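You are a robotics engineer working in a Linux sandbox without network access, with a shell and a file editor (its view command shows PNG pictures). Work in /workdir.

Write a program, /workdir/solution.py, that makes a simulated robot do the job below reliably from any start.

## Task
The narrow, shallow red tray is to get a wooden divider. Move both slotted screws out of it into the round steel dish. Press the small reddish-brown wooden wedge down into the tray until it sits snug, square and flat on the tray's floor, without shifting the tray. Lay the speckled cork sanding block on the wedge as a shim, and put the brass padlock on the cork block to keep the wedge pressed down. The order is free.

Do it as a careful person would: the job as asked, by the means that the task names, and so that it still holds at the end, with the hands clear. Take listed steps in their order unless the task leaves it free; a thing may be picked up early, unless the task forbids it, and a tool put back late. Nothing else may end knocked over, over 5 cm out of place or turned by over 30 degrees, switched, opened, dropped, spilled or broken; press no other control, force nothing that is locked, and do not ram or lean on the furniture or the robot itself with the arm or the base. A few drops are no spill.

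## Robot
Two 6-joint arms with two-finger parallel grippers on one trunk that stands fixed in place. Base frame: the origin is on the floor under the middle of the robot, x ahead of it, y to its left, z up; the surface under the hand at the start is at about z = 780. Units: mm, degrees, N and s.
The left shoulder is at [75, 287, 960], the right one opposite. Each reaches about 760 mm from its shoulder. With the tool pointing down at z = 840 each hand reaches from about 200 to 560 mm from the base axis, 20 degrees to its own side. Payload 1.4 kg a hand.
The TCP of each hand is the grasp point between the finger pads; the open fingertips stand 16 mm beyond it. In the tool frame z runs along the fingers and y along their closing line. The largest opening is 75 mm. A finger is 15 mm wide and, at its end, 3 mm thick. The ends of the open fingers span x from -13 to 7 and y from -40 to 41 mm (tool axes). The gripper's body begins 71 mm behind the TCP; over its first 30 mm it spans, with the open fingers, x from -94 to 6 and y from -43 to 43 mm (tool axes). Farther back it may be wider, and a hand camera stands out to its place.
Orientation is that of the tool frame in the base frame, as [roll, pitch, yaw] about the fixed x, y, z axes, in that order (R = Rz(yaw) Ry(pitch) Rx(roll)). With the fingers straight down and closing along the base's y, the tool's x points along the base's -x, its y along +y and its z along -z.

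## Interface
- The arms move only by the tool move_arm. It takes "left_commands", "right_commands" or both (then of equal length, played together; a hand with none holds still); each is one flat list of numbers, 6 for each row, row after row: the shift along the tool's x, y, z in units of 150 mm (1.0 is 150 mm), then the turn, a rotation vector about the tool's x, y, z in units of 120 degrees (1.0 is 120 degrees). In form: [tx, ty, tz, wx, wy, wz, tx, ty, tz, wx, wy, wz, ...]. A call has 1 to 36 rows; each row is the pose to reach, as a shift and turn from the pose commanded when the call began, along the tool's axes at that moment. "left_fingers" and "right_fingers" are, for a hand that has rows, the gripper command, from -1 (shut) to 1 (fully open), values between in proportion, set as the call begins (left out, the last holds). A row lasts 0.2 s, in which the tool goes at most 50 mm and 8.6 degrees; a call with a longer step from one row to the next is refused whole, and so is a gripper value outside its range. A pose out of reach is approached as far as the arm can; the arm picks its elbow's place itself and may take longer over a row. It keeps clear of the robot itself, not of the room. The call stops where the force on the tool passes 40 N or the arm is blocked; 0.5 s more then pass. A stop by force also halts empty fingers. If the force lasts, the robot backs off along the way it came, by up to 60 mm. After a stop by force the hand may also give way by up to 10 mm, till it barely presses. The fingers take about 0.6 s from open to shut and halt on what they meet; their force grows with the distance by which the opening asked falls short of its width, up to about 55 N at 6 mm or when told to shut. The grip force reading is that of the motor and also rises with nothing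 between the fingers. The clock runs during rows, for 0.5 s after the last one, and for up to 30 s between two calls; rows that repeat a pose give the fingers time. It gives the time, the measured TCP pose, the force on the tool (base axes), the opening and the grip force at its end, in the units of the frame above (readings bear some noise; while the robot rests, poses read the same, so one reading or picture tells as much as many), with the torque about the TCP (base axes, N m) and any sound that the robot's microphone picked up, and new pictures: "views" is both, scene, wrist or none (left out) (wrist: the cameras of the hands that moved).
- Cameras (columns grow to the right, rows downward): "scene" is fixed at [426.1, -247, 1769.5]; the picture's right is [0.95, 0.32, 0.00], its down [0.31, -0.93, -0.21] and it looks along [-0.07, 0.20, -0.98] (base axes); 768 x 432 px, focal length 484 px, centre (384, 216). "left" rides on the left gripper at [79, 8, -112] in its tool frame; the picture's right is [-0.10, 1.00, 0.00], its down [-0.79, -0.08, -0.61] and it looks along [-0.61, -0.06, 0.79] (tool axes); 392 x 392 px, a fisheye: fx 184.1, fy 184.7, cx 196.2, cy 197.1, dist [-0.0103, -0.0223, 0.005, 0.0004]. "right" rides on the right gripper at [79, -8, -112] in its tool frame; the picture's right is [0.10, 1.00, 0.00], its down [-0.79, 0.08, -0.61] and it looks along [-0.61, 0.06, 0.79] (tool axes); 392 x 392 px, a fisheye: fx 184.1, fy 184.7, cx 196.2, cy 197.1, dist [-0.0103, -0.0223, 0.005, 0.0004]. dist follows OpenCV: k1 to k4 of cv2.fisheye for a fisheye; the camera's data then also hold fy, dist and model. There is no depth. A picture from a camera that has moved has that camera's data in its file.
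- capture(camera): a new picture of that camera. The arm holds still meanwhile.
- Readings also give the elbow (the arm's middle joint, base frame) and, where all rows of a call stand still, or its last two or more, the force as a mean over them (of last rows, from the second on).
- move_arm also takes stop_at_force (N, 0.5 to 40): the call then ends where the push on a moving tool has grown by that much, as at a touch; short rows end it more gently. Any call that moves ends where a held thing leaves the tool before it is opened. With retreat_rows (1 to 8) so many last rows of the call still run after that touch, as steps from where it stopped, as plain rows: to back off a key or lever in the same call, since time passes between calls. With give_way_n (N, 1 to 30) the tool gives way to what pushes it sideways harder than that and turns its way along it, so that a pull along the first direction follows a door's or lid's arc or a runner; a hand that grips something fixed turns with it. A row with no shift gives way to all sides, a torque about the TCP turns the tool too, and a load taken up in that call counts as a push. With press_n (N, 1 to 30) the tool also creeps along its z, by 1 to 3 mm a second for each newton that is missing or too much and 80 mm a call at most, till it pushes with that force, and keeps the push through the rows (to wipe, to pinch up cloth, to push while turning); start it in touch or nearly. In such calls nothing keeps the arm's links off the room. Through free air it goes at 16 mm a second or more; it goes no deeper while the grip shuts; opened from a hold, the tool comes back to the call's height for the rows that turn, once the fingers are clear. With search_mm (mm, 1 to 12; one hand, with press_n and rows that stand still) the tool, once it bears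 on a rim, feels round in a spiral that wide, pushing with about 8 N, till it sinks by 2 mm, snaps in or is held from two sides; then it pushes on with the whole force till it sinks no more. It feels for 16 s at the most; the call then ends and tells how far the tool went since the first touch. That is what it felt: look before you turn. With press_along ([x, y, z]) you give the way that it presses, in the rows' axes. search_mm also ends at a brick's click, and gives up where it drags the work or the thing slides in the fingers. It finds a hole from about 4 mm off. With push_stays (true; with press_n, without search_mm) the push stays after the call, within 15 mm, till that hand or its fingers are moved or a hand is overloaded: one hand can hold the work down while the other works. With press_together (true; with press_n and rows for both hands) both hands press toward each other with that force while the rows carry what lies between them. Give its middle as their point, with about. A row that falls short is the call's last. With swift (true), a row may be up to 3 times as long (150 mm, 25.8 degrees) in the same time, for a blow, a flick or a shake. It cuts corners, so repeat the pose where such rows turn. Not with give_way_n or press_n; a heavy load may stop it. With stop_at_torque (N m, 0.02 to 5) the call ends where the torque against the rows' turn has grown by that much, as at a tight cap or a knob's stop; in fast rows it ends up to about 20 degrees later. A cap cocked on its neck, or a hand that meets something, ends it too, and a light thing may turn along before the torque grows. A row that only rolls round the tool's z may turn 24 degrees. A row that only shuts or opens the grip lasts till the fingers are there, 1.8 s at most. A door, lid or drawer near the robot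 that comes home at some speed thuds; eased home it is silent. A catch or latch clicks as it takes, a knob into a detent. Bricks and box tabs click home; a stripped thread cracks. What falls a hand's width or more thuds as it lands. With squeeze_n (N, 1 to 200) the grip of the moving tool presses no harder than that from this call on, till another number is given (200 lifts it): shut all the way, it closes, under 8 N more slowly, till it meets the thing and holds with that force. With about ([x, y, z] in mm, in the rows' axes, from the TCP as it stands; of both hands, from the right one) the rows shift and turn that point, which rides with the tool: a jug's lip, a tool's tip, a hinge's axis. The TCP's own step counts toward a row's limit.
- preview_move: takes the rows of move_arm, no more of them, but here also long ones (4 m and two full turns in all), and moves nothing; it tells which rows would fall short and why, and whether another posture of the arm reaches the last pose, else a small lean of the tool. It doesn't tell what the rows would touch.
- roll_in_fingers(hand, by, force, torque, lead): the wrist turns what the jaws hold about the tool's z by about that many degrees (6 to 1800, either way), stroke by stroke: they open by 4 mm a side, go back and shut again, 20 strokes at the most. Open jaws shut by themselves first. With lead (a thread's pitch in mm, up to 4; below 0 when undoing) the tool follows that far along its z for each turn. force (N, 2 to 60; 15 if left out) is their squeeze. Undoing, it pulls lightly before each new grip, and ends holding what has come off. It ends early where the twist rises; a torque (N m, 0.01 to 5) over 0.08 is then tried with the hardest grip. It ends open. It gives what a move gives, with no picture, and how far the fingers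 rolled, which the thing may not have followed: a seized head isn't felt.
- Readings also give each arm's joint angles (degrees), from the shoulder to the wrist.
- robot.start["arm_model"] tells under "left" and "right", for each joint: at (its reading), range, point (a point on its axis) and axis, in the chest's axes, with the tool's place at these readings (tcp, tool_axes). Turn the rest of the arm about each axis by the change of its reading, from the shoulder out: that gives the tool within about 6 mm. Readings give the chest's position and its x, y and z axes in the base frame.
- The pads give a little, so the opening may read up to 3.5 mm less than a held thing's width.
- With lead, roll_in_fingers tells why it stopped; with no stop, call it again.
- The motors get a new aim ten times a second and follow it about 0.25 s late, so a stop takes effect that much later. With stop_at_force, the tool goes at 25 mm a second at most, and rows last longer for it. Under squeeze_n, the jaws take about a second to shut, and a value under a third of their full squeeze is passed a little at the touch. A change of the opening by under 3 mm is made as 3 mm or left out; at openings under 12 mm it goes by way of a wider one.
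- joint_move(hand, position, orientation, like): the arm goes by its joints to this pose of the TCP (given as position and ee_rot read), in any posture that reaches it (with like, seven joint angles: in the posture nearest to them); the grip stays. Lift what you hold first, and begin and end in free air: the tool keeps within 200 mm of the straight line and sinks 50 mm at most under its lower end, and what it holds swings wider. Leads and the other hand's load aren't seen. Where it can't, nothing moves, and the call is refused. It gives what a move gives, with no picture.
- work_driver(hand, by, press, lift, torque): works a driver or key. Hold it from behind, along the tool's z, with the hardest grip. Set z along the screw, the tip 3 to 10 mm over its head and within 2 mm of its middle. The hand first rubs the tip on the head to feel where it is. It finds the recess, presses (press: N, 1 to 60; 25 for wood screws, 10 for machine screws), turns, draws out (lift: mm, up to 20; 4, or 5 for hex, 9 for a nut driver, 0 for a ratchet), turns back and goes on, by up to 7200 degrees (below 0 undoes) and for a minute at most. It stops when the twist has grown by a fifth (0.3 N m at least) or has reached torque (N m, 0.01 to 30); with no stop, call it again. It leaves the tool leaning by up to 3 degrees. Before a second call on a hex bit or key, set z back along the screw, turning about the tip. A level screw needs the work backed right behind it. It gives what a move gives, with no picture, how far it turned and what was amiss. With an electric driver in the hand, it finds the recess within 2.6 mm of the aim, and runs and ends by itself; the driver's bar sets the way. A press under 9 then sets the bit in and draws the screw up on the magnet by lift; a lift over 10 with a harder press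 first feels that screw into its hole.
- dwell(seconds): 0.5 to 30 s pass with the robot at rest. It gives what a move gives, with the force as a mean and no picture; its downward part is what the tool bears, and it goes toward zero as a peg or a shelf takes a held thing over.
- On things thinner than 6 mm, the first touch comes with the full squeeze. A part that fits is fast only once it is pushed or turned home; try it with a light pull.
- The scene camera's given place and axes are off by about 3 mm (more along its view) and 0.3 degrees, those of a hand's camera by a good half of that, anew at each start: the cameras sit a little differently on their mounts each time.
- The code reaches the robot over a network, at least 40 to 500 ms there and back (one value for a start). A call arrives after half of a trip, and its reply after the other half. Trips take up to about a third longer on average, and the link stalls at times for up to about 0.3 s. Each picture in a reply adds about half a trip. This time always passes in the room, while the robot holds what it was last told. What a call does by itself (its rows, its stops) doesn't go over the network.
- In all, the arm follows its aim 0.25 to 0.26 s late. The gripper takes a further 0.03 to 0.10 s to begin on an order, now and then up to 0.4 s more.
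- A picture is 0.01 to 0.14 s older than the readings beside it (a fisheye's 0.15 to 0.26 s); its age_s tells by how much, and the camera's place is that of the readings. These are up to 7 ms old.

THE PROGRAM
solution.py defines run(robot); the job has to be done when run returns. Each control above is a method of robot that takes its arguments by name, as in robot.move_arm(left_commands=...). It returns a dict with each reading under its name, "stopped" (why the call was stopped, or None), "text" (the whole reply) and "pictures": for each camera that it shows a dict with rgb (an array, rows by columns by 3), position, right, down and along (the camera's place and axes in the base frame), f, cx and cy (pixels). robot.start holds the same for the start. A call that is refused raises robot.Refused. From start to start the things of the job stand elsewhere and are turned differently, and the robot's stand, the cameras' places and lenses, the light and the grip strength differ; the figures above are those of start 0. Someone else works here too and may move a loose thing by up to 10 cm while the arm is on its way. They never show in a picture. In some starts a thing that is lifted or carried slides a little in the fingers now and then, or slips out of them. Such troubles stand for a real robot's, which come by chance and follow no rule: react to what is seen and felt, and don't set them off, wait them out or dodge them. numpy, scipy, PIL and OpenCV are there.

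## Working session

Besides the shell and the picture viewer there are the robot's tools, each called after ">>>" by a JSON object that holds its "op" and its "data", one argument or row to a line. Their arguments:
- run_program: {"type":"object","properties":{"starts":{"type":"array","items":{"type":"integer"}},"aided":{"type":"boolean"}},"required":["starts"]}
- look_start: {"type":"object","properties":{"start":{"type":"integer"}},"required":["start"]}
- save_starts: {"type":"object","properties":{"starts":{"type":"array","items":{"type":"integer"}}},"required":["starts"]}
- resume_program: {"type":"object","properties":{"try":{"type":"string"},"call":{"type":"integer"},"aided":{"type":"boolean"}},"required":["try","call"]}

Start 0 reads:
t: 0.0
left_position: [261.9, 74.9, 991.9]
left_ee_rot: [-179.4, 0.0, 179.8]
left_wrist_force: [0.4, -0.1, 0.1]
left_wrist_torque: [-0.06, -0.01, -0.01]
left_finger_gap: 75.1
left_gripper_force: 0.1
left_joint angles: [42.2, 13.1, 0.0, 87.3, 79.2, 89.5, 42.0]
left_elbow: [118.9, 246.0, 1216.8]
right_position: [313.7, -238.8, 1012.4]
right_ee_rot: [179.4, 0.2, -180.0]
right_wrist_force: [-0.8, 0.4, 0.5]
right_wrist_torque: [0.02, 0.0, -0.02]
right_finger_gap: 75.1
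right_gripper_force: 0.1
right_joint angles: [11.4, 7.0, 0.0, 89.8, 82.9, 89.5, 11.4]
right_elbow: [111.0, -289.9, 1221.9]
chest position: [0.1, 0.0, 960.0]
chest axes: [[1.0, -0.0004, 0.0], [0.0004, 1.0, 0.0], [0.0, 0.0, 1.0]]
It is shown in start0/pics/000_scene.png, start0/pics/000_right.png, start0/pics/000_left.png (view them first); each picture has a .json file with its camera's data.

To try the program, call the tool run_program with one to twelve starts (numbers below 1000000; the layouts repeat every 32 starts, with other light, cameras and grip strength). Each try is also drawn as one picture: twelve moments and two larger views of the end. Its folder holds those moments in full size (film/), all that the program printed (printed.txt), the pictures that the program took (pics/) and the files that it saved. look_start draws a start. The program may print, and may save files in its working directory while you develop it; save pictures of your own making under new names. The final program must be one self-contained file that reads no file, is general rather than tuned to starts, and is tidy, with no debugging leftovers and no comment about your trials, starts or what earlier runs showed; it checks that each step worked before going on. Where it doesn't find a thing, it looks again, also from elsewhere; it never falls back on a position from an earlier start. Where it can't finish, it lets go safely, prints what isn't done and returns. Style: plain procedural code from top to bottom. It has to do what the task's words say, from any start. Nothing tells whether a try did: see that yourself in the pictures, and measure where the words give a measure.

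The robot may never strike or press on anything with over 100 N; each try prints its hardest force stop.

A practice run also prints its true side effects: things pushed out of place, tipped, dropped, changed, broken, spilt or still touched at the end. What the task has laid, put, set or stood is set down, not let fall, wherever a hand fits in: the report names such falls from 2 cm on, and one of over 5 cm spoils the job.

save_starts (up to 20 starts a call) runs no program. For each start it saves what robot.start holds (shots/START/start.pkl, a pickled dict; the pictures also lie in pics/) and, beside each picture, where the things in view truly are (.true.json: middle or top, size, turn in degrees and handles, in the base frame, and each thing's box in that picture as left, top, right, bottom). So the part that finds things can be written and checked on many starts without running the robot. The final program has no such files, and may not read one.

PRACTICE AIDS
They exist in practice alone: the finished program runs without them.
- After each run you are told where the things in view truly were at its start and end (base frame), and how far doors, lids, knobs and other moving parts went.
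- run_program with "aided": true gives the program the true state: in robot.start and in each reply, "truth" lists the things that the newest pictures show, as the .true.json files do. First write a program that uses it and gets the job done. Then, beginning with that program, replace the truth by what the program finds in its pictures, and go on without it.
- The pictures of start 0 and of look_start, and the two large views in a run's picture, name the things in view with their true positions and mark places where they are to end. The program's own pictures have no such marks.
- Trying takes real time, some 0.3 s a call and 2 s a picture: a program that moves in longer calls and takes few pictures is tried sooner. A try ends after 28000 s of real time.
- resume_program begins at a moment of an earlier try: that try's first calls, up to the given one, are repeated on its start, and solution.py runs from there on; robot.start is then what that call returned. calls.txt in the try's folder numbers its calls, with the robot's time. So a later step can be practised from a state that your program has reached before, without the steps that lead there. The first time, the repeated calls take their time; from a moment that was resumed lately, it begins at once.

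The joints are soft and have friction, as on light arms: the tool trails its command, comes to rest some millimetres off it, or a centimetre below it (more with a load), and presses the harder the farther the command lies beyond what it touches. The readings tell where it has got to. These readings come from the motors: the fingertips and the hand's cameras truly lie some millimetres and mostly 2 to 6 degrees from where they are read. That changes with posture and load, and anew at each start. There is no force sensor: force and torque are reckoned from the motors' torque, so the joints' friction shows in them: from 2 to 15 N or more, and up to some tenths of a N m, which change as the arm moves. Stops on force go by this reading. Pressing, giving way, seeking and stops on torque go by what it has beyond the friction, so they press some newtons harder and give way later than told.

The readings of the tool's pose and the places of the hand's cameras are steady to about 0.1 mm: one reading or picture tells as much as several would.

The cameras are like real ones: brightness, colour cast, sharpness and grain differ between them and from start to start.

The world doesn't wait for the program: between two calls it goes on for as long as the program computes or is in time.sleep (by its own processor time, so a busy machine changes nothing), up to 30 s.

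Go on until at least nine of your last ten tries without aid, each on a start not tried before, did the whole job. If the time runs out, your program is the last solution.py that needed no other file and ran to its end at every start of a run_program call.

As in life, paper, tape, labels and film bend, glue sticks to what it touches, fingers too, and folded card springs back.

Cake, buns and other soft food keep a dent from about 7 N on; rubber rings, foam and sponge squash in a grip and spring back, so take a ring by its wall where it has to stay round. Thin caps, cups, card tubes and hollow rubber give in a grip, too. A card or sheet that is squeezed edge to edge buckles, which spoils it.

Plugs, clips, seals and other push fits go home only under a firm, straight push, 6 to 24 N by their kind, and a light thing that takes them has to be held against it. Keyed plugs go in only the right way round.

```bash
cd /workdir; ls -laR . | head -50; cat start0/pics/*.json; nproc; free -g; python3 -V
```

```text
.:
total 16
drwxr-xr-x  4 agent agent 4096 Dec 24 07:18 .
drwxr-xr-x 22 root  root  4096 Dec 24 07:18 ..
drwxr-xr-x  2 agent agent 4096 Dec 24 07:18 pics
drwxr-xr-x  3 agent agent 4096 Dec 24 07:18 start0

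./pics:
total 8
drwxr-xr-x 2 agent agent 4096 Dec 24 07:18 .
drwxr-xr-x 4 agent agent 4096 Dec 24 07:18 ..

./start0:
total 12
drwxr-xr-x 3 agent agent 4096 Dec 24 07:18 .
drwxr-xr-x 4 agent agent 4096 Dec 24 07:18 ..
drwxr-xr-x 2 agent agent 4096 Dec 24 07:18 pics

./start0/pics:
total 992
drwxr-xr-x 2 agent agent   4096 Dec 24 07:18 .
drwxr-xr-x 3 agent agent   4096 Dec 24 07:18 ..
-rw-r--r-- 1 agent agent    273 Jan  1  1970 000_left.json
-rw-r--r-- 1 agent agent 235475 Jan  1  1970 000_left.png
-rw-r--r-- 1 agent agent    273 Jan  1  1970 000_right.json
-rw-r--r-- 1 agent agent 245523 Jan  1  1970 000_right.png
-rw-r--r-- 1 agent agent    196 Jan  1  1970 000_scene.json
-rw-r--r-- 1 agent agent 508242 Jan  1  1970 000_scene.png
{"position": [182.1, 83.7, 1103.9], "right": [0.1022, 0.9947, -0.0104], "down": [0.7872, -0.0745, 0.6122], "along": [0.6081, -0.0708, -0.7907], "f": 184.1, "cx": 196.2, "cy": 197.1, "fy": 184.7, "dist": [-0.0103, -0.0223, 0.005, 0.0004], "model": "fisheye", "age_s": 0.209}{"position": [233.3, -247.2, 1124.1], "right": [-0.0962, 0.9953, 0.0102], "down": [0.7852, 0.0695, 0.6154], "along": [0.6117, 0.0672, -0.7881], "f": 184.1, "cx": 196.2, "cy": 197.1, "fy": 184.7, "dist": [-0.0103, -0.0223, 0.005, 0.0004], "model": "fisheye", "age_s": 0.207}{"position": [426.1, -247.0, 1769.5], "right": [0.9471, 0.3211, 0.0], "down": [0.3139, -0.9259, -0.2104], "along": [-0.0676, 0.1993, -0.9776], "f": 483.6, "cx": 384.0, "cy": 216.0, "age_s": 0.028}2
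               total        used        free      shared  buff/cache   available
Mem:               3           0           3           0           0           3
Swap:              0           0           0
Python 3.13.15
```

View /workdir/start0/pics/000_scene.png

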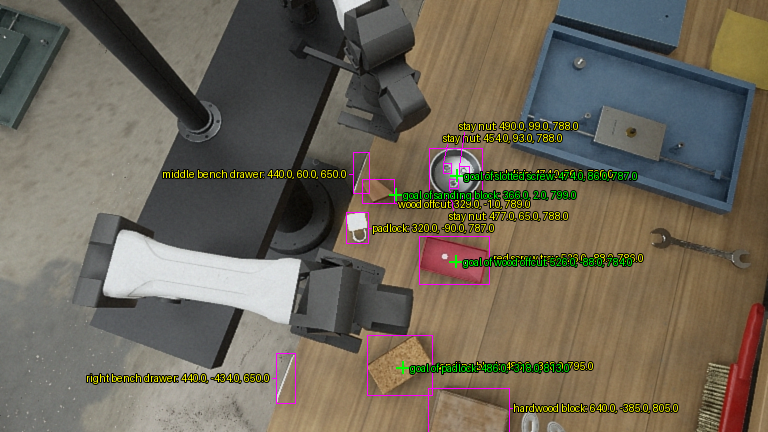

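View /workdir/start0/pics/000_right.png

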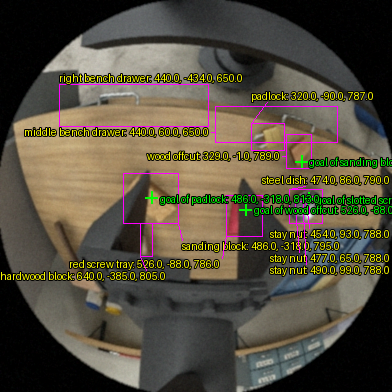

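View /workdir/start0/pics/000_left.png

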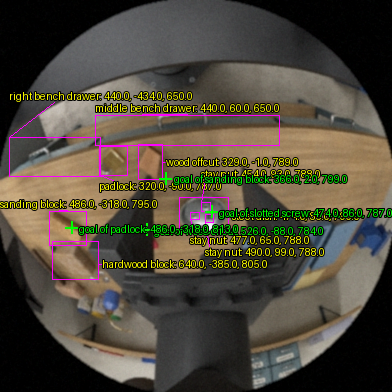

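>>> {"op": "save_starts", "data": {
  "starts": [0,1,2,3,4,5,6,7,8,9,10,11,12,13,14,15,16,17,18,19]
}}

```text
shots/0: start.pkl, pics/000_scene.true.json, pics/000_right.true.json, pics/000_left.true.json
shots/1: start.pkl, pics/000_scene.true.json, pics/000_right.true.json, pics/000_left.true.json
shots/2: start.pkl, pics/000_scene.true.json, pics/000_right.true.json, pics/000_left.true.json
shots/3: start.pkl, pics/000_scene.true.json, pics/000_right.true.json, pics/000_left.true.json
shots/4: start.pkl, pics/000_scene.true.json, pics/000_right.true.json, pics/000_left.true.json
shots/5: start.pkl, pics/000_scene.true.json, pics/000_right.true.json, pics/000_left.true.json
shots/6: start.pkl, pics/000_scene.true.json, pics/000_right.true.json, pics/000_left.true.json
shots/7: start.pkl, pics/000_scene.true.json, pics/000_right.true.json, pics/000_left.true.json
shots/8: start.pkl, pics/000_scene.true.json, pics/000_right.true.json, pics/000_left.true.json
shots/9: start.pkl, pics/000_scene.true.json, pics/000_right.true.json, pics/000_left.true.json
shots/10: start.pkl, pics/000_scene.true.json, pics/000_right.true.json, pics/000_left.true.json
shots/11: start.pkl, pics/000_scene.true.json, pics/000_right.true.json, pics/000_left.true.json
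shots/12: start.pkl, pics/000_scene.true.json, pics/000_right.true.json, pics/000_left.true.json
shots/13: start.pkl, pics/000_scene.true.json, pics/000_right.true.json, pics/000_left.true.json
shots/14: start.pkl, pics/000_scene.true.json, pics/000_right.true.json, pics/000_left.true.json
shots/15: start.pkl, pics/000_scene.true.json, pics/000_right.true.json, pics/000_left.true.json
shots/16: start.pkl, pics/000_scene.true.json, pics/000_right.true.json, pics/000_left.true.json
shots/17: start.pkl, pics/000_scene.true.json, pics/000_right.true.json, pics/000_left.true.json
shots/18: start.pkl, pics/000_scene.true.json, pics/000_right.true.json, pics/000_left.true.json
shots/19: start.pkl, pics/000_scene.true.json, pics/000_right.true.json, pics/000_left.true.json
```

```bash
cd /workdir; ls; ls -R shots/0; cat shots/0/pics/000_scene.true.json; echo; python3 -c "
import pickle
s=pickle.load(open('shots/0/start.pkl','rb'))
for k,v in s.items():
    if k=='pictures':
        for c,p in v.items(): print(c,{a:(b if a!='rgb' else b.shape) for a,b in p.items()})
    else: print(k,repr(v))
"
```

```text
pics
shots
start0
shots/0:
pics
start.pkl

shots/0/pics:
000_left.json
000_left.png
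000_left.true.json
000_right.json
000_right.png
000_right.true.json
000_scene.json
000_scene.png
000_scene.true.json
{"time_s": 0.0, "things": [{"name": "steel dish", "centre": [474.0, 86.0, 790.0], "size": [110.0, 110.0, 20.0], "yaw": 159.0, "tilt": 0, "foot_top_z": [780.0, 800.0], "box": [429, 148, 482, 198]}, {"name": "wood offcut", "centre": [329.0, -1.0, 789.0], "size": [58.0, 45.0, 18.0], "yaw": 147.0, "tilt": 0, "foot_top_z": [780.0, 798.0], "box": [362, 179, 394, 203]}, {"name": "screw tray", "top": [526.0, -88.0, 784.0], "size": [124.0, 64.0], "yaw": 5.0}, {"name": "sanding block", "centre": [486.0, -318.0, 795.0], "size": [110.0, 62.0, 30.0], "yaw": -129.0, "tilt": 0, "foot_top_z": [780.0, 810.0], "box": [367, 335, 432, 395]}, {"name": "padlock", "centre": [320.0, -90.0, 787.0], "size": [40.0, 62.0, 15.0], "yaw": -148.0, "tilt": 0, "foot_top_z": [780.0, 795.0], "box": [346, 212, 368, 243]}, {"name": "stay nut", "centre": [454.0, 93.0, 788.0], "size": [20.0, 17.0, 8.0], "yaw": 159.0, "tilt": 0, "foot_top_z": [784.0, 792.0], "box": [443, 163, 451, 173]}, {"name": "stay nut", "centre": [477.0, 65.0, 788.0], "size": [20.0, 17.0, 8.0], "yaw": -176.0, "tilt": 0, "foot_top_z": [784.0, 792.0], "box": [449, 179, 458, 188]}, {"name": "stay nut", "centre": [490.0, 99.0, 788.0], "size": [20.0, 17.0, 8.0], "yaw": -151.0, "tilt": 0, "foot_top_z": [784.0, 792.0], "box": [459, 166, 469, 175]}, {"name": "red screw tray", "centre": [526.0, -88.0, 786.0], "size": [130.0, 70.0, 12.0], "yaw": 5.0, "tilt": 0, "foot_top_z": [780.0, 792.0], "box": [419, 236, 489, 284]}, {"name": "middle bench drawer", "centre": [440.0, 60.0, 650.0], "handles": [[268.0, 60.0, 666.0]], "moves": "slides", "axis": [-1.0, 0.0, 0.0], "now": 0.0, "shut_open": [0.0, 328.0], "box": [353, 152, 369, 193]}, {"name":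 "hardwood block", "centre": [640.0, -385.0, 805.0], "size": [130.0, 110.0, 50.0], "yaw": -177.0, "tilt": 0, "foot_top_z": [780.0, 830.0], "box": [428, 388, 509, 432]}, {"name": "right bench drawer", "centre": [440.0, -434.0, 650.0], "handles": [[268.0, -433.0, 666.0]], "moves": "slides", "axis": [-1.0, 0.0, 0.0], "now": 0.0, "shut_open": [0.0, 328.0], "box": [276, 353, 295, 403]}]}
stopped None
text 't: 0.0\nleft_position: [261.9, 74.9, 991.9]\nleft_ee_rot: [-179.4, 0.0, 179.8]\nleft_wrist_force: [0.4, -0.1, 0.1]\nleft_wrist_torque: [-0.06, -0.01, -0.01]\nleft_finger_gap: 75.1\nleft_gripper_force: 0.1\nleft_joint angles: [42.2, 13.1, 0.0, 87.3, 79.2, 89.5, 42.0]\nleft_elbow: [118.9, 246.0, 1216.8]\nright_position: [313.7, -238.8, 1012.4]\nright_ee_rot: [179.4, 0.2, -180.0]\nright_wrist_force: [-0.8, 0.4, 0.5]\nright_wrist_torque: [0.02, 0.0, -0.02]\nright_finger_gap: 75.1\nright_gripper_force: 0.1\nright_joint angles: [11.4, 7.0, 0.0, 89.8, 82.9, 89.5, 11.4]\nright_elbow: [111.0, -289.9, 1221.9]\nchest position: [0.1, 0.0, 960.0]\nchest axes: [[1.0, -0.0004, 0.0], [0.0004, 1.0, 0.0], [0.0, 0.0, 1.0]]'
t 0.0
left_position [261.9, 74.9, 991.9]
left_ee_rot [-179.4, 0.0, 179.8]
left_wrist_force [0.4, -0.1, 0.1]
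left_wrist_torque [-0.06, -0.01, -0.01]
left_finger_gap 75.1
left_gripper_force 0.1
left_joint angles [42.2, 13.1, 0.0, 87.3, 79.2, 89.5, 42.0]
left_elbow [118.9, 246.0, 1216.8]
right_position [313.7, -238.8, 1012.4]
right_ee_rot [179.4, 0.2, -180.0]
right_wrist_force [-0.8, 0.4, 0.5]
right_wrist_torque [0.02, 0.0, -0.02]
right_finger_gap 75.1
right_gripper_force 0.1
right_joint angles [11.4, 7.0, 0.0, 89.8, 82.9, 89.5, 11.4]
right_elbow [111.0, -289.9, 1221.9]
chest position [0.1, 0.0, 960.0]
chest axes [[1.0, -0.0004, 0.0], [0.0004, 1.0, 0.0], [0.0, 0.0, 1.0]]
scene {'position': array([ 426.1, -247. , 1769.5]), 'right': array([0.9471, 0.3211, 0.    ]), 'down': array([ 0.3139, -0.9259, -0.2104]), 'along': array([-0.0676,  0.1993, -0.9776]), 'f': 483.6, 'cx': 384.0, 'cy': 216.0, 'age_s': 0.028, 'rgb': (432, 768, 3)}
right {'position': array([ 233.3, -247.2, 1124.1]), 'right': array([-0.0962,  0.9953,  0.0102]), 'down': array([0.7852, 0.0695, 0.6154]), 'along': array([ 0.6117,  0.0672, -0.7881]), 'f': 184.1, 'cx': 196.2, 'cy': 197.1, 'fy': 184.7, 'dist': array([-0.0103, -0.0223,  0.005 ,  0.0004]), 'model': 'fisheye', 'age_s': 0.207, 'rgb': (392, 392, 3)}
left {'position': array([ 182.1,   83.7, 1103.9]), 'right': array([ 0.1022,  0.9947, -0.0104]), 'down': array([ 0.7872, -0.0745,  0.6122]), 'along': array([ 0.6081, -0.0708, -0.7907]), 'f': 184.1, 'cx': 196.2, 'cy': 197.1, 'fy': 184.7, 'dist': array([-0.0103, -0.0223,  0.005 ,  0.0004]), 'model': 'fisheye', 'age_s': 0.209, 'rgb': (392, 392, 3)}
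arm_model {'left': {'at': [42.25, 13.11, 0.0, 87.27, 79.23, 89.53, 42.05], 'range': [[-148.0, 173.0], [-88.0, 118.0], [0.0, 0.0], [2.0, 175.0], [-88.0, 88.0], [2.0, 178.0], [-118.0, 118.0]], 'point': [[60.0, 300.0, -40.9], [74.8, 286.5, 0.0], [74.8, 286.5, 0.0], [119.1, 246.3, 257.1], [305.5, 77.0, 272.0], [335.1, 50.1, 198.3], [305.9, 76.3, 162.7]], 'axis': [[0.0, 0.0, -1.0], [0.6723, 0.7403, 0.0], [0.0, 0.0, 0.0], [0.6723, 0.7403, 0.0], [0.6723, 0.7403, 0.0], [0.7402, -0.6723, 0.0068], [0.0005, 0.0107, 0.9999]], 'slides': [False, False, False, False, False, False, False], 'tcp': [261.8, 75.0, 31.8], 'tool_axes': [[-1.0, 0.0035, 0.0004], [0.0035, 0.9999, -0.0107], [-0.0005, -0.0107, -0.9999]]}, 'right': {'at': [11.36, 7.01, 0.0, 89.75, 82.91, 89.45, 11.35], 'range': [[-148.0, 173.0], [-88.0, 118.0], [0.0, 0.0], [2.0, 175.0], [-88.0, 88.0], [2.0, 178.0], [-118.0, 118.0]], 'point': [[60.0, -300.0, -40.9], [79.6, -296.0, 0.0], [79.6, -296.0, 0.0], [111.2, -289.7, 262.0], [356.7, -240.4, 292.7], [395.8, -232.5, 219.0], [357.2, -240.0, 183.5]], 'axis': [[0.0, 0.0, 1.0], [-0.1969, 0.9804, 0.0], [0.0, 0.0, 0.0], [-0.1969, 0.9804, 0.0], [-0.1969, 0.9804, 0.0], [-0.9804, -0.1969, -0.0057], [0.0037, 0.0105, -0.9999]], 'slides': [False, False, False, False, False, False, False], 'tcp': [313.7, -238.6, 52.3], 'tool_axes': [[-1.0, -0.0001, -0.0037], [-0.0001, 0.9999, 0.0105], [0.0037, 0.0105, -0.9999]]}}
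```

>>> {"op": "save_starts", "data": {
  "starts": [20,21,22,23,24,25,26,27,28,29,30,31]
}}

```text
shots/20: start.pkl, pics/000_scene.true.json, pics/000_right.true.json, pics/000_left.true.json
shots/21: start.pkl, pics/000_scene.true.json, pics/000_right.true.json, pics/000_left.true.json
shots/22: start.pkl, pics/000_scene.true.json, pics/000_right.true.json, pics/000_left.true.json
shots/23: start.pkl, pics/000_scene.true.json, pics/000_right.true.json, pics/000_left.true.json
shots/24: start.pkl, pics/000_scene.true.json, pics/000_right.true.json, pics/000_left.true.json
shots/25: start.pkl, pics/000_scene.true.json, pics/000_right.true.json, pics/000_left.true.json
shots/26: start.pkl, pics/000_scene.true.json, pics/000_right.true.json, pics/000_left.true.json
shots/27: start.pkl, pics/000_scene.true.json, pics/000_right.true.json, pics/000_left.true.json
shots/28: start.pkl, pics/000_scene.true.json, pics/000_right.true.json, pics/000_left.true.json
shots/29: start.pkl, pics/000_scene.true.json, pics/000_right.true.json, pics/000_left.true.json
shots/30: start.pkl, pics/000_scene.true.json, pics/000_right.true.json, pics/000_left.true.json
shots/31: start.pkl, pics/000_scene.true.json, pics/000_right.true.json, pics/000_left.true.json
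```

```bash
cd /workdir; python3 -c "
import json,pickle
for s in range(32):
    d={}
    for c in ['scene','left','right']:
        for t in json.load(open(f'shots/{s}/pics/000_{c}.true.json'))['things']:
            k=t['name']+str(t.get('centre',t.get('top')))
            d.setdefault(k,t)
    st=pickle.load(open(f'shots/{s}/start.pkl','rb'))
    print(s, st['left_position'],st['right_position'],st['pictures']['scene']['position'],st['pictures']['scene']['f'])
    for k,t in sorted(d.items()):
        if 'drawer' in k or 'nut' in k or k.startswith('screw tray'): continue
        print('    ',t['name'],t.get('centre',t.get('top')),t.get('size'),t.get('yaw'),t.get('tilt'))
" | head -150
python3 -c "
import cv2,numpy as np
ims=[cv2.imread(f'/workdir/shots/{s}/pics/000_scene.png') for s in range(6)]
cv2.imwrite('/tmp/m.png',np.vstack([np.hstack(ims[i*2:i*2+2]) for i in range(3)]))
"
```

```text
0 [261.9, 74.9, 991.9] [313.7, -238.8, 1012.4] [ 426.1 -247.  1769.5] 483.6
     hardwood block [640.0, -385.0, 805.0] [130.0, 110.0, 50.0] -177.0 0
     padlock [320.0, -90.0, 787.0] [40.0, 62.0, 15.0] -148.0 0
     red screw tray [526.0, -88.0, 786.0] [130.0, 70.0, 12.0] 5.0 0
     sanding block [486.0, -318.0, 795.0] [110.0, 62.0, 30.0] -129.0 0
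     steel dish [474.0, 86.0, 790.0] [110.0, 110.0, 20.0] 159.0 0
     wood offcut [329.0, -1.0, 789.0] [58.0, 45.0, 18.0] 147.0 0
1 [258.8, 80.1, 991.0] [304.5, -135.3, 991.3] [ 535.   -35.5 1767. ] 542.6
     padlock [433.0, 111.0, 787.0] [40.0, 62.0, 15.0] -7.0 0
     red screw tray [628.0, -70.0, 786.0] [130.0, 70.0, 12.0] 170.0 0
     sanding block [487.0, -209.0, 795.0] [110.0, 62.0, 30.0] 101.0 0
     steel dish [624.0, 72.0, 790.0] [110.0, 110.0, 20.0] -156.0 0
     wood offcut [467.0, -75.0, 789.0] [58.0, 45.0, 18.0] 134.0 0
2 [258.8, 85.3, 1020.6] [315.8, -109.4, 990.7] [ 437.5  222.  1765.6] 465.6
     padlock [378.0, 94.0, 787.0] [40.0, 62.0, 15.0] -24.0 0
     red screw tray [567.0, 22.0, 786.0] [130.0, 70.0, 12.0] 163.0 0
     sanding block [534.0, -249.0, 795.0] [110.0, 62.0, 30.0] 80.0 0
     steel dish [475.0, 258.0, 790.0] [110.0, 110.0, 20.0] 13.0 0
     wood offcut [536.0, -109.0, 789.0] [58.0, 45.0, 18.0] -11.0 0
3 [273.3, 13.8, 991.9] [321.8, -228.3, 991.5] [ 964.2 -274.1 1398. ] 552.9
     hardwood block [640.0, -435.0, 805.0] [130.0, 110.0, 50.0] -177.0 0
     padlock [363.0, -24.0, 787.0] [40.0, 62.0, 15.0] -142.0 0
     red screw tray [526.0, -121.0, 786.0] [130.0, 70.0, 12.0] 17.0 0
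     sanding block [418.0, -268.0, 795.0] [110.0, 62.0, 30.0] 35.0 0
     slotted screw [507.0, -127.0, 791.0] [10.0, 10.0, 13.0] 17.0 0
     slotted screw [550.0, -114.0, 791.0] [10.0, 10.0, 13.0] 17.0 0
     steel dish [479.0, 55.0, 790.0] [110.0, 110.0, 20.0] -174.0 0
     wood offcut [314.0, -205.0, 789.0] [58.0, 45.0, 18.0] 88.0 0
4 [293.5, 155.9, 991.2] [311.0, -118.7, 991.2] [ 661.6  232.3 1711.8] 460.8
     padlock [458.0, 254.0, 787.0] [40.0, 62.0, 15.0] -73.0 0
     red screw tray [625.0, 14.0, 786.0] [130.0, 70.0, 12.0] 163.0 0
     sanding block [625.0, -156.0, 795.0] [110.0, 62.0, 30.0] 27.0 0
     steel dish [578.0, 251.0, 790.0] [110.0, 110.0, 20.0] 179.0 0
     wood offcut [458.0, -61.0, 789.0] [58.0, 45.0, 18.0] 154.0 0
5 [265.8, 65.1, 991.3] [328.2, -218.1, 991.4] [ 686.6 -562.4 1499.9] 593.5
     hardwood block [640.0, -385.0, 805.0] [130.0, 110.0, 50.0] -177.0 0
     padlock [322.0, -10.0, 787.0] [40.0, 62.0, 15.0] 88.0 0
     punch [660.0, -485.0, 791.0] [160.0, 26.0, 23.0] -3.0 0
     red screw tray [519.0, -147.0, 786.0] [130.0, 70.0, 12.0] -143.0 0
     sanding block [404.0, -281.0, 795.0] [110.0, 62.0, 30.0] 7.0 0
     slotted screw [499.0, -162.0, 791.0] [10.0, 10.0, 13.0] -143.0 0
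     slotted screw [535.0, -135.0, 791.0] [10.0, 10.0, 13.0] -143.0 0
     steel dish [483.0, 117.0, 790.0] [110.0, 110.0, 20.0] 10.0 0
     wood offcut [515.0, -4.0, 789.0] [58.0, 45.0, 18.0] -11.0 0
6 [311.0, 122.9, 991.4] [294.0, -155.9, 991.2] [1032.8 -127.7 1380.7] 584.3
     near latch rod of the blue locker door [662.0, 262.0, 793.0] None None None
     padlock [381.0, 92.0, 787.0] [40.0, 62.0, 15.0] 40.0 0
     red screw tray [532.0, -68.0, 786.0] [130.0, 70.0, 12.0] -5.0 0
     sanding block [496.0, -217.0, 795.0] [110.0, 62.0, 30.0] -74.0 0
     slotted screw [512.0, -66.0, 791.0] [10.0, 10.0, 13.0] -5.0 0
     slotted screw [557.0, -70.0, 791.0] [10.0, 10.0, 13.0] -5.0 0
     steel dish [532.0, 65.0, 790.0] [110.0, 110.0, 20.0] -6.0 0
     wood offcut [417.0, 5.0, 789.0] [58.0, 45.0, 18.0] -94.0 0
7 [271.7, 8.9, 992.9] [311.8, -241.3, 1014.1] [ 942.1   54.8 1371.7] 548.3
     hardwood block [590.0, -435.0, 805.0] [130.0, 110.0, 50.0] -177.0 0
     near latch rod of the blue locker door [612.0, 212.0, 793.0] None None None
     padlock [263.0, -119.0, 787.0] [40.0, 62.0, 15.0] 2.0 0
     red screw tray [483.0, -95.0, 786.0] [130.0, 70.0, 12.0] 150.0 0
     sanding block [398.0, -317.0, 795.0] [110.0, 62.0, 30.0] 49.0 0
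     slotted screw [461.0, -83.0, 791.0] [10.0, 10.0, 13.0] 150.0 0
     slotted screw [500.0, -105.0, 791.0] [10.0, 10.0, 13.0] 150.0 0
     steel dish [414.0, 57.0, 790.0] [110.0, 110.0, 20.0] -173.0 0
     wood offcut [358.0, -201.0, 789.0] [58.0, 45.0, 18.0] 164.0 0
8 [269.8, 31.0, 991.2] [318.9, -232.1, 991.5] [1027.7  -94.8 1411.5] 593.5
     hardwood block [640.0, -435.0, 805.0] [130.0, 110.0, 50.0] -177.0 0
     padlock [391.0, 93.0, 787.0] [40.0, 62.0, 15.0] 139.0 0
     red screw tray [516.0, -184.0, 786.0] [130.0, 70.0, 12.0] -136.0 0
     sanding block [490.0, -325.0, 795.0] [110.0, 62.0, 30.0] -20.0 0
     slotted screw [498.0, -202.0, 791.0] [10.0, 10.0, 13.0] -136.0 0
     slotted screw [530.0, -170.0, 791.0] [10.0, 10.0, 13.0] -136.0 0
     steel dish [501.0, 62.0, 790.0] [110.0, 110.0, 20.0] 5.0 0
     wood offcut [396.0, -67.0, 789.0] [58.0, 45.0, 18.0] -102.0 0
9 [314.3, 111.2, 991.8] [301.0, -142.5, 991.6] [ 602.4  -70.4 2096.9] 593.5
     hardwood block [640.0, -335.0, 805.0] [130.0, 110.0, 50.0] -177.0 0
     padlock [415.0, 121.0, 787.0] [40.0, 62.0, 15.0] 65.0 0
     red screw tray [502.0, -58.0, 786.0] [130.0, 70.0, 12.0] -18.0 0
     sanding block [402.0, -198.0, 795.0] [110.0, 62.0, 30.0] -125.0 0
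     steel dish [530.0, 148.0, 790.0] [110.0, 110.0, 20.0] 10.0 0
     wood offcut [387.0, -79.0, 789.0] [58.0, 45.0, 18.0] 73.0 0
10 [273.1, 14.8, 992.2] [327.5, -219.6, 991.3] [ 971.5 -158.  1374.4] 580.9
     hardwood block [590.0, -435.0, 805.0] [130.0, 110.0, 50.0] -177.0 0
     near latch rod of the blue locker door [612.0, 212.0, 793.0] None None None
     padlock [294.0, -33.0, 787.0] [40.0, 62.0, 15.0] 180.0 0
     punch [610.0, -535.0, 791.0] [160.0, 26.0, 23.0] -3.0 0
     red screw tray [472.0, -95.0, 786.0] [130.0, 70.0, 12.0] -10.0 0
     sanding block [342.0, -295.0, 795.0] [110.0, 62.0, 30.0] -64.0 0
     slotted screw [452.0, -92.0, 791.0] [10.0, 10.0, 13.0] -10.0 0
     slotted screw [497.0, -100.0, 791.0] [10.0, 10.0, 13.0] -10.0 0
     steel dish [433.0, 39.0, 790.0] [110.0, 110.0, 20.0] -78.0 0
     wood offcut [455.0, -203.0, 789.0] [58.0, 45.0, 18.0] -55.0 0
11 [286.7, 171.6, 990.4] [305.1, -142.7, 994.9] [ 480.3  278.5 2079.6] 593.5
     padlock [538.0, 212.0, 787.0] [40.0, 62.0, 15.0] -5.0 0
     red screw tray [598.0, 19.0, 786.0] [130.0, 70.0, 12.0] -105.0 0
     sanding block [519.0, -193.0, 795.0] [110.0, 62.0, 30.0] 4.0 0
     steel dish [647.0, 168.0, 790.0] [110.0, 110.0, 20.0] 5.0 0
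     wood offcut [496.0, -21.0, 789.0] [58.0, 45.0, 18.0] -53.0 0
12 [262.8, 68.9, 991.4] [284.7, -177.6, 1028.8] [1058.5 -472.8 1211.6] 593.5
     padlock [396.0, 45.0, 787.0] [40.0, 62.0, 15.0] -82.0 0
     red screw tray [556.0, -61.0, 786.0] [130.0, 70.0, 12.0] -75.0 0
     sanding block [444.0, -307.0, 795.0] [110.0, 62.0, 30.0] -174.0 0
     slotted screw [551.0, -42.0, 791.0] [10.0, 10.0, 13.0] -75.0 0
     slotted screw [562.0, -85.0, 791.0] [10.0, 10.0, 13.0] -75.0 0
     steel dish [519.0, 175.0, 790.0] [110.0, 110.0, 20.0] 105.0 0
     wood offcut [450.0, -101.0, 789.0] [58.0, 45.0, 18.0] -165.0 0
13 [264.2, 73.3, 991.3] [333.9, -210.1, 991.1] [ 562.7   -3.  1719.6] 546.4
     padlock [493.0, 164.0, 787.0] [40.0, 62.0, 15.0] -7.0 0
     red screw tray [600.0, -50.0, 786.0] [130.0, 70.0, 12.0] 180.0 0
     sanding block [601.0, -154.0, 795.0] [110.0, 62.0, 30.0] -168.0 0
     steel dish [634.0, 73.0, 790.0] [110.0, 110.0, 20.0] 102.0 0
     wood offcut [478.0, -167.0, 789.0] [58.0, 45.0, 18.0] 63.0 0
14 [273.8, 8.4, 992.6] [328.5, -282.8, 991.1] [ 909.1 -349.8 1520.8] 593.5
     hardwood block [640.0, -435.0, 805.0] [130.0, 110.0, 50.0] -177.0 0
     padlock [325.0, 34.0, 787.0] [40.0, 62.0, 15.0] 28.0 0
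     punch [660.0, -535.0, 791.0] [160.0, 26.0, 23.0] -3.0 0
     red screw tray [535.0, -129.0, 786.0] [130.0, 70.0, 12.0] 45.0 0
     sanding block [383.0, -312.0, 795.0] [110.0, 62.0, 30.0] -59.0 0
     slotted screw [521.0, -143.0, 791.0] [10.0, 10.0, 13.0] 45.0 0
     slotted screw [553.0, -112.0, 791.0] [10.0, 10.0, 13.0] 45.0 0
     steel dish [535.0, 37.0, 790.0] [110.0, 110.0, 20.0] 95.0 0
     wood offcut [352.0, -197.0, 789.0] [58.0, 45.0, 18.0] -4.0 0
15 [310.8, 123.0, 991.3] [309.0, -123.2, 991.5] [ 722.1 -156.5 2142.1] 593.5
     padlock [471.0, 177.0, 787.0] [40.0, 62.0, 15.0] -116.0 0
     red screw tray [535.0, 69.0, 786.0] [130.0, 70.0, 12.0] 15.0 0
     sanding block [600.0, -227.0, 795.0] [110.0, 62.0, 30.0] 106.0 0
     steel dish [631.0, 277.0, 790.0] [110.0, 110.0, 20.0] -104.0 0
     wood offcut [474.0, -221.0, 789.0] [58.0, 45.0, 18.0] -140.0 0
16 [287.7, 169.0, 991.1] [263.8, -72.9, 991.5] [ 501.1  246.7 1735. ] 461.6
     padlock [443.0, 298.0, 787.0] [40.0, 62.0, 15.0] 50.0 0
     red screw tray [500.0, 80.0, 786.0] [130.0, 70.0, 12.0] 172.0 0
     sanding block [633.0, -116.0, 795.0] [110.0, 62.0, 30.0] 46.0 0
     steel dish [582.0, 231.0, 790.0] [110.0, 110.0, 20.0] 66.0 0
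     wood offcut [440.0, -94.0, 789.0] [58.0, 45.0, 18.0] 59.0 0
17 [295.5, 409.3, 989.1] [312.8, -240.2, 991.4] [ 549.6  352.2 2114.2] 593.5
     hardwood block [640.0, -435.0, 805.0] [130.0, 110.0, 50.0] -177.0 0
     padlock [366.0, -38.0, 787.0] [40.0, 62.0, 15.0] -85.0 0
     red screw tray [487.0, -43.0, 786.0] [130.0, 70.0, 12.0] -36.0 0
     sanding block [454.0, -331.0, 795.0] [110.0, 62.0, 30.0] 17.0 0
     steel dish [478.0, 116.0, 790.0] [110.0, 110.0, 20.0] -11.0 0
     wood offcut [386.0, -235.0, 789.0] [58.0, 45.0, 18.0] -4.0 0
18 [249.1, 109.2, 1029.3] [305.5, -134.9, 991.0] [1044.9 -308.3 1359.6] 593.5
     padlock [415.0, 137.0, 787.0] [40.0, 62.0, 15.0] 137.0 0
     red screw tray [604.0, 22.0, 786.0] [130.0, 70.0, 12.0] -156.0 0
     sanding block [577.0, -178.0, 795.0] [110.0, 62.0, 30.0] 76.0 0
     slotted screw [581.0, 12.0, 791.0] [10.0, 10.0, 13.0] -156.0 0
     slotted screw [622.0, 30.0, 791.0] [10.0, 10.0, 13.0] -156.0 0
     steel dish [568.0, 170.0, 790.0] [110.0, 110.0, 20.0] 9.0 0
     wood offcut [413.0, -80.0, 789.0] [58.0, 45.0, 18.0] -77.0 0
19 [262.7, 75.3, 990.3] [285.6, -172.1, 991.1] [ 496.7   19.  1742.2] 593.5
     padlock [373.0, 74.0, 787.0] [40.0, 62.0, 15.0] 100.0 0
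     red screw tray [493.0, -150.0, 786.0] [130.0, 70.0, 12.0] -79.0 0Exception ignored on flushing sys.stdout:
BrokenPipeError: [Errno 32] Broken pipe
```

View /tmp/m.png

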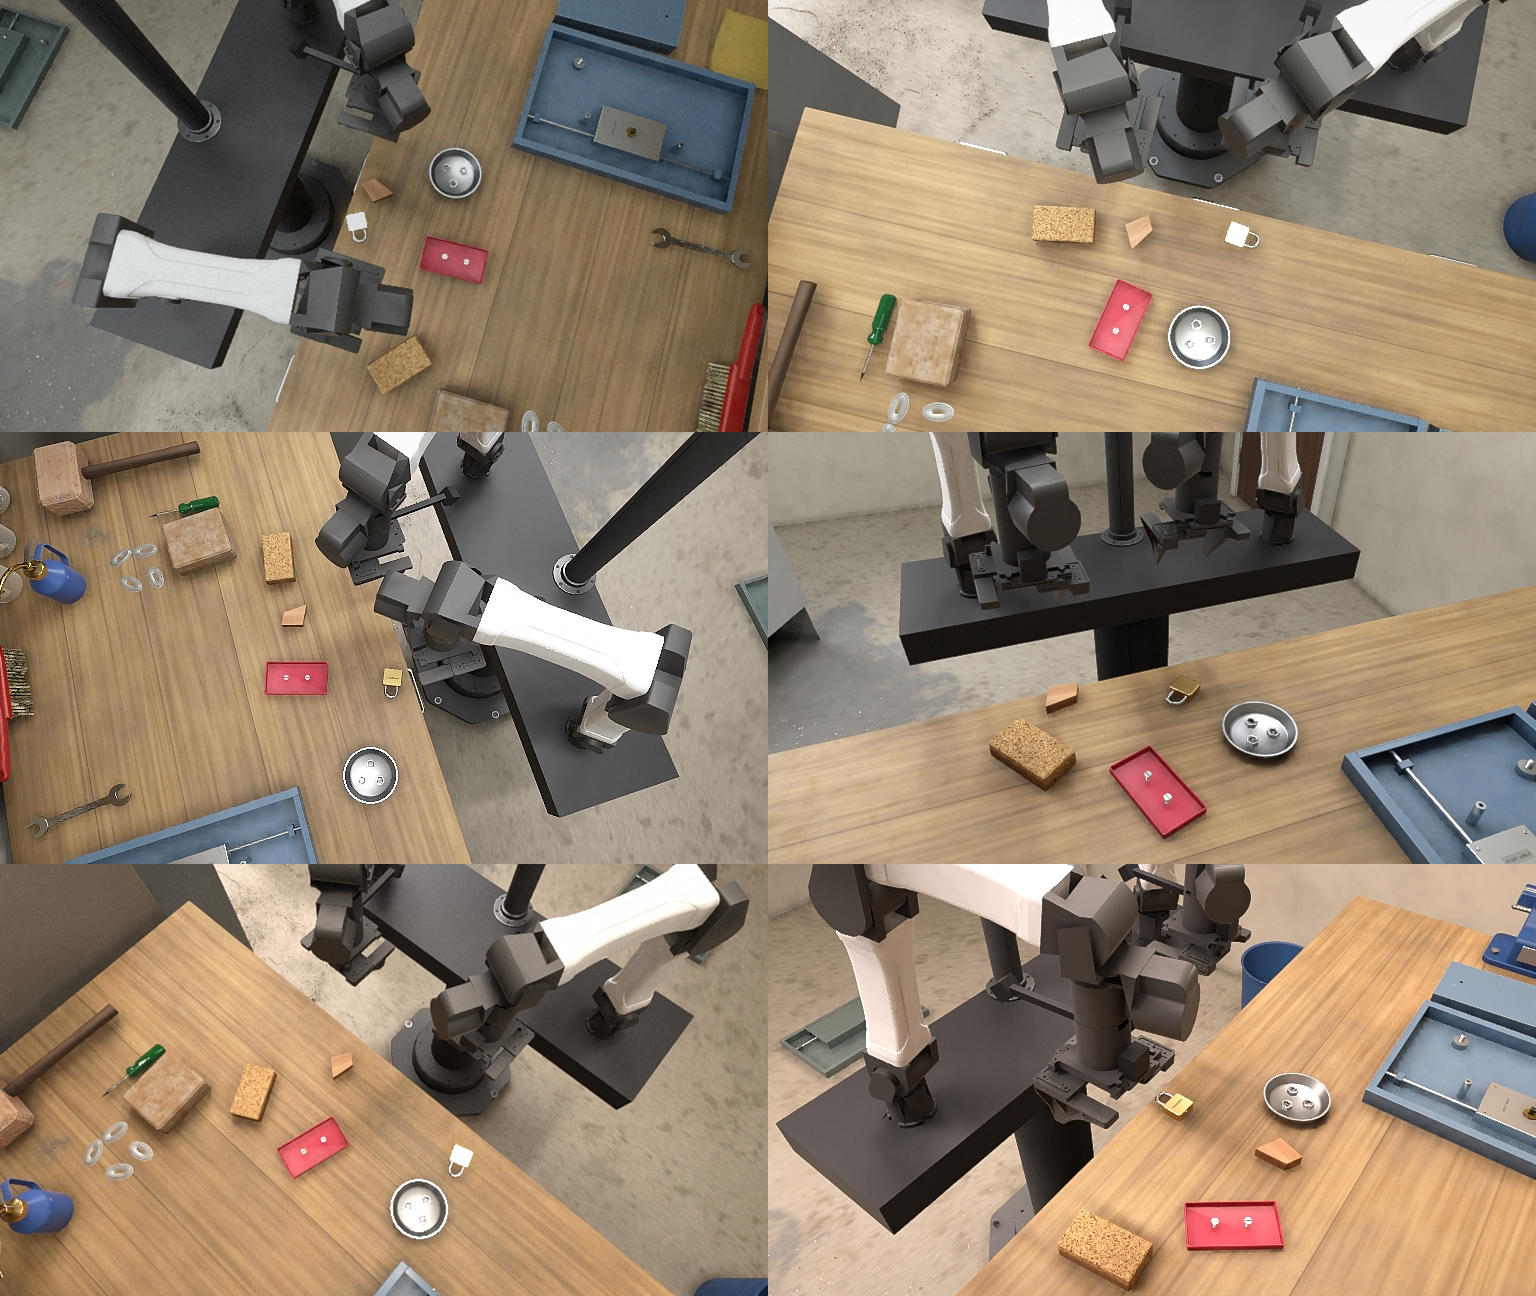

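```bash
cd /workdir; mkdir -p dev; cat > dev/common.py <<'EOF'
import json,pickle,numpy as np,cv2
def truth(s):
    d={}
    for c in ['scene','left','right']:
        for t in json.load(open(f'/workdir/shots/{s}/pics/000_{c}.true.json'))['things']:
            k=t['name']+str(t.get('centre',t.get('top')))
            d.setdefault(k,t)
    return list(d.values())
def start(s): return pickle.load(open(f'/workdir/shots/{s}/start.pkl','rb'))
def get(tr,name): return [t for t in tr if t['name']==name]
EOF
cd dev; python3 -c "
from common import *
for s in range(32):
    tr=truth(s); st=start(s)
    o=f'{s:2d} '
    for n in ['red screw tray','steel dish','wood offcut','sanding block','padlock']:
        t=get(tr,n)
        o+= (f\"{n.split()[-1][:4]} {t[0]['centre'][0]:4.0f},{t[0]['centre'][1]:4.0f},{t[0]['centre'][2]:3.0f} {t[0]['yaw']:4.0f} | \" if t else n+' missing | ')
    print(o, st['pictures']['scene']['position'].round(), st['pictures']['scene']['f'])
rows=[]
for s in range(32):
    st=start(s); im=st['pictures']['scene']['rgb'][:,:,::-1]
    th=json.load(open(f'/workdir/shots/{s}/pics/000_scene.true.json'))['things']
    t=get(th,'wood offcut')
    if not t: rows.append(np.zeros((200,200,3),np.uint8)); print('no wedge',s); continue
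    b=t[0]['box']; cx=(b[0]+b[2])//2; cy=(b[1]+b[3])//2
    p=cv2.copyMakeBorder(im,40,40,40,40,cv2.BORDER_CONSTANT)
    c=cv2.resize(p[cy+10:cy+70,cx+10:cx+70],(200,200),interpolation=cv2.INTER_CUBIC)
    cv2.putText(c,f\"{s} {t[0]['yaw']:.0f}\",(3,15),0,0.5,(255,255,255),1)
    rows.append(c)
cv2.imwrite('/tmp/m.png',np.vstack([np.hstack(rows[i*8:i*8+8]) for i in range(4)]))
"
```

```text
 0 tray  526, -88,786    5 | dish  474,  86,790  159 | offc  329,  -1,789  147 | bloc  486,-318,795 -129 | padl  320, -90,787 -148 |  [ 426. -247. 1770.] 483.6
 1 tray  628, -70,786  170 | dish  624,  72,790 -156 | offc  467, -75,789  134 | bloc  487,-209,795  101 | padl  433, 111,787   -7 |  [ 535.  -36. 1767.] 542.6
 2 tray  567,  22,786  163 | dish  475, 258,790   13 | offc  536,-109,789  -11 | bloc  534,-249,795   80 | padl  378,  94,787  -24 |  [ 438.  222. 1766.] 465.6
 3 tray  526,-121,786   17 | dish  479,  55,790 -174 | offc  314,-205,789   88 | bloc  418,-268,795   35 | padl  363, -24,787 -142 |  [ 964. -274. 1398.] 552.9
 4 tray  625,  14,786  163 | dish  578, 251,790  179 | offc  458, -61,789  154 | bloc  625,-156,795   27 | padl  458, 254,787  -73 |  [ 662.  232. 1712.] 460.8
 5 tray  519,-147,786 -143 | dish  483, 117,790   10 | offc  515,  -4,789  -11 | bloc  404,-281,795    7 | padl  322, -10,787   88 |  [ 687. -562. 1500.] 593.5
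 6 tray  532, -68,786   -5 | dish  532,  65,790   -6 | offc  417,   5,789  -94 | bloc  496,-217,795  -74 | padl  381,  92,787   40 |  [1033. -128. 1381.] 584.3
 7 tray  483, -95,786  150 | dish  414,  57,790 -173 | offc  358,-201,789  164 | bloc  398,-317,795   49 | padl  263,-119,787    2 |  [ 942.   55. 1372.] 548.3
 8 tray  516,-184,786 -136 | dish  501,  62,790    5 | offc  396, -67,789 -102 | bloc  490,-325,795  -20 | padl  391,  93,787  139 |  [1028.  -95. 1412.] 593.5
 9 tray  502, -58,786  -18 | dish  530, 148,790   10 | offc  387, -79,789   73 | bloc  402,-198,795 -125 | padl  415, 121,787   65 |  [ 602.  -70. 2097.] 593.5
10 tray  472, -95,786  -10 | dish  433,  39,790  -78 | offc  455,-203,789  -55 | bloc  342,-295,795  -64 | padl  294, -33,787  180 |  [ 972. -158. 1374.] 580.9
11 tray  598,  19,786 -105 | dish  647, 168,790    5 | offc  496, -21,789  -53 | bloc  519,-193,795    4 | padl  538, 212,787   -5 |  [ 480.  278. 2080.] 593.5
12 tray  556, -61,786  -75 | dish  519, 175,790  105 | offc  450,-101,789 -165 | bloc  444,-307,795 -174 | padl  396,  45,787  -82 |  [1058. -473. 1212.] 593.5
13 tray  600, -50,786  180 | dish  634,  73,790  102 | offc  478,-167,789   63 | bloc  601,-154,795 -168 | padl  493, 164,787   -7 |  [ 563.   -3. 1720.] 546.4
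14 tray  535,-129,786   45 | dish  535,  37,790   95 | offc  352,-197,789   -4 | bloc  383,-312,795  -59 | padl  325,  34,787   28 |  [ 909. -350. 1521.] 593.5
15 tray  535,  69,786   15 | dish  631, 277,790 -104 | offc  474,-221,789 -140 | bloc  600,-227,795  106 | padl  471, 177,787 -116 |  [ 722. -156. 2142.] 593.5
16 tray  500,  80,786  172 | dish  582, 231,790   66 | offc  440, -94,789   59 | bloc  633,-116,795   46 | padl  443, 298,787   50 |  [ 501.  247. 1735.] 461.6
17 tray  487, -43,786  -36 | dish  478, 116,790  -11 | offc  386,-235,789   -4 | bloc  454,-331,795   17 | padl  366, -38,787  -85 |  [ 550.  352. 2114.] 593.5
18 tray  604,  22,786 -156 | dish  568, 170,790    9 | offc  413, -80,789  -77 | bloc  577,-178,795   76 | padl  415, 137,787  137 |  [1045. -308. 1360.] 593.5
19 tray  493,-150,786  -79 | dish  513,  24,790  151 | offc  350, -69,789  -48 | bloc  478,-307,795  -70 | padl  373,  74,787  100 |  [ 497.   19. 1742.] 593.5
20 tray  447,  19,786 -102 | dish  493, 273,790   -2 | offc  397,-104,789  -88 | bloc  449,-234,795  -52 | padl  339,   0,787  -74 |  [ 551.   73. 1795.] 526.5
21 tray  577, -26,786  157 | dish  541, 126,790  173 | offc  418, -83,789 -178 | bloc  435,-175,795 -159 | padl  424,   0,787   36 |  [1084. -258. 1248.] 593.5
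22 tray  549,-118,786 -116 | dish  518,  76,790  -17 | offc  400, -68,789  -82 | bloc  442,-339,795  -34 | padl  407, 120,787    7 |  [1080. -398. 1285.] 593.5
23 tray  556,-136,786   43 | dish  491, 142,790   59 | offc  426,-152,789    3 | bloc  453,-277,795 -166 | padl  560,  -3,787  101 |  [ 754. -695. 1282.] 586.9
24 tray  568, -21,786  -24 | dish  506, 220,790 -115 | offc  389,-169,789 -120 | bloc  534,-156,795   82 | padl  382, -26,787   35 |  [ 925. -534. 1134.] 593.5
25 tray  566,  33,786  -92 | dish  487, 221,790  124 | offc  503,-125,789    3 | bloc  484,-310,795 -127 | padl  468, -13,787  -82 |  [ 434.   21. 1808.] 404.7
26 tray  578,-100,786  127 | dish  530, 113,790   -9 | offc  365, -59,789 -152 | bloc  542,-292,795  -95 | padl  449, 236,787 -163 |  [ 670.  -33. 1720.] 509.3
27 tray  507,-141,786 -170 | dish  513,  33,790   65 | offc  377,-252,789  -96 | bloc  466,-360,795  -81 | padl  383, 104,787  112 |  [1034. -502. 1245.] 593.5
28 tray  495, -16,786   -6 | dish  470, 141,790 -129 | offc  385,-245,789  176 | bloc  425,-162,795 -169 | padl  355,  48,787 -170 |  [ 580.  257. 1741.] 475.7
29 tray  529,-107,786 -155 | dish  522,  60,790   -6 | offc  485,-224,789  -71 | bloc  419,-353,795  -91 | padl  394,  22,787   92 |  [ 430. -325. 1753.] 593.5
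30 tray  524, -83,786    9 | dish  533,  77,790   96 | offc  384, -62,789 -149 | bloc  453,-244,795  -23 | padl  331,  34,787  163 |  [ 512.  119. 1733.] 486.0
31 tray  562, -54,786  125 | dish  521, 119,790   18 | offc  410, -90,789 -179 | bloc  578,-201,795 -169 | padl  434,  -9,787  -86 |  [ 812. -658. 1150.] 593.5
```

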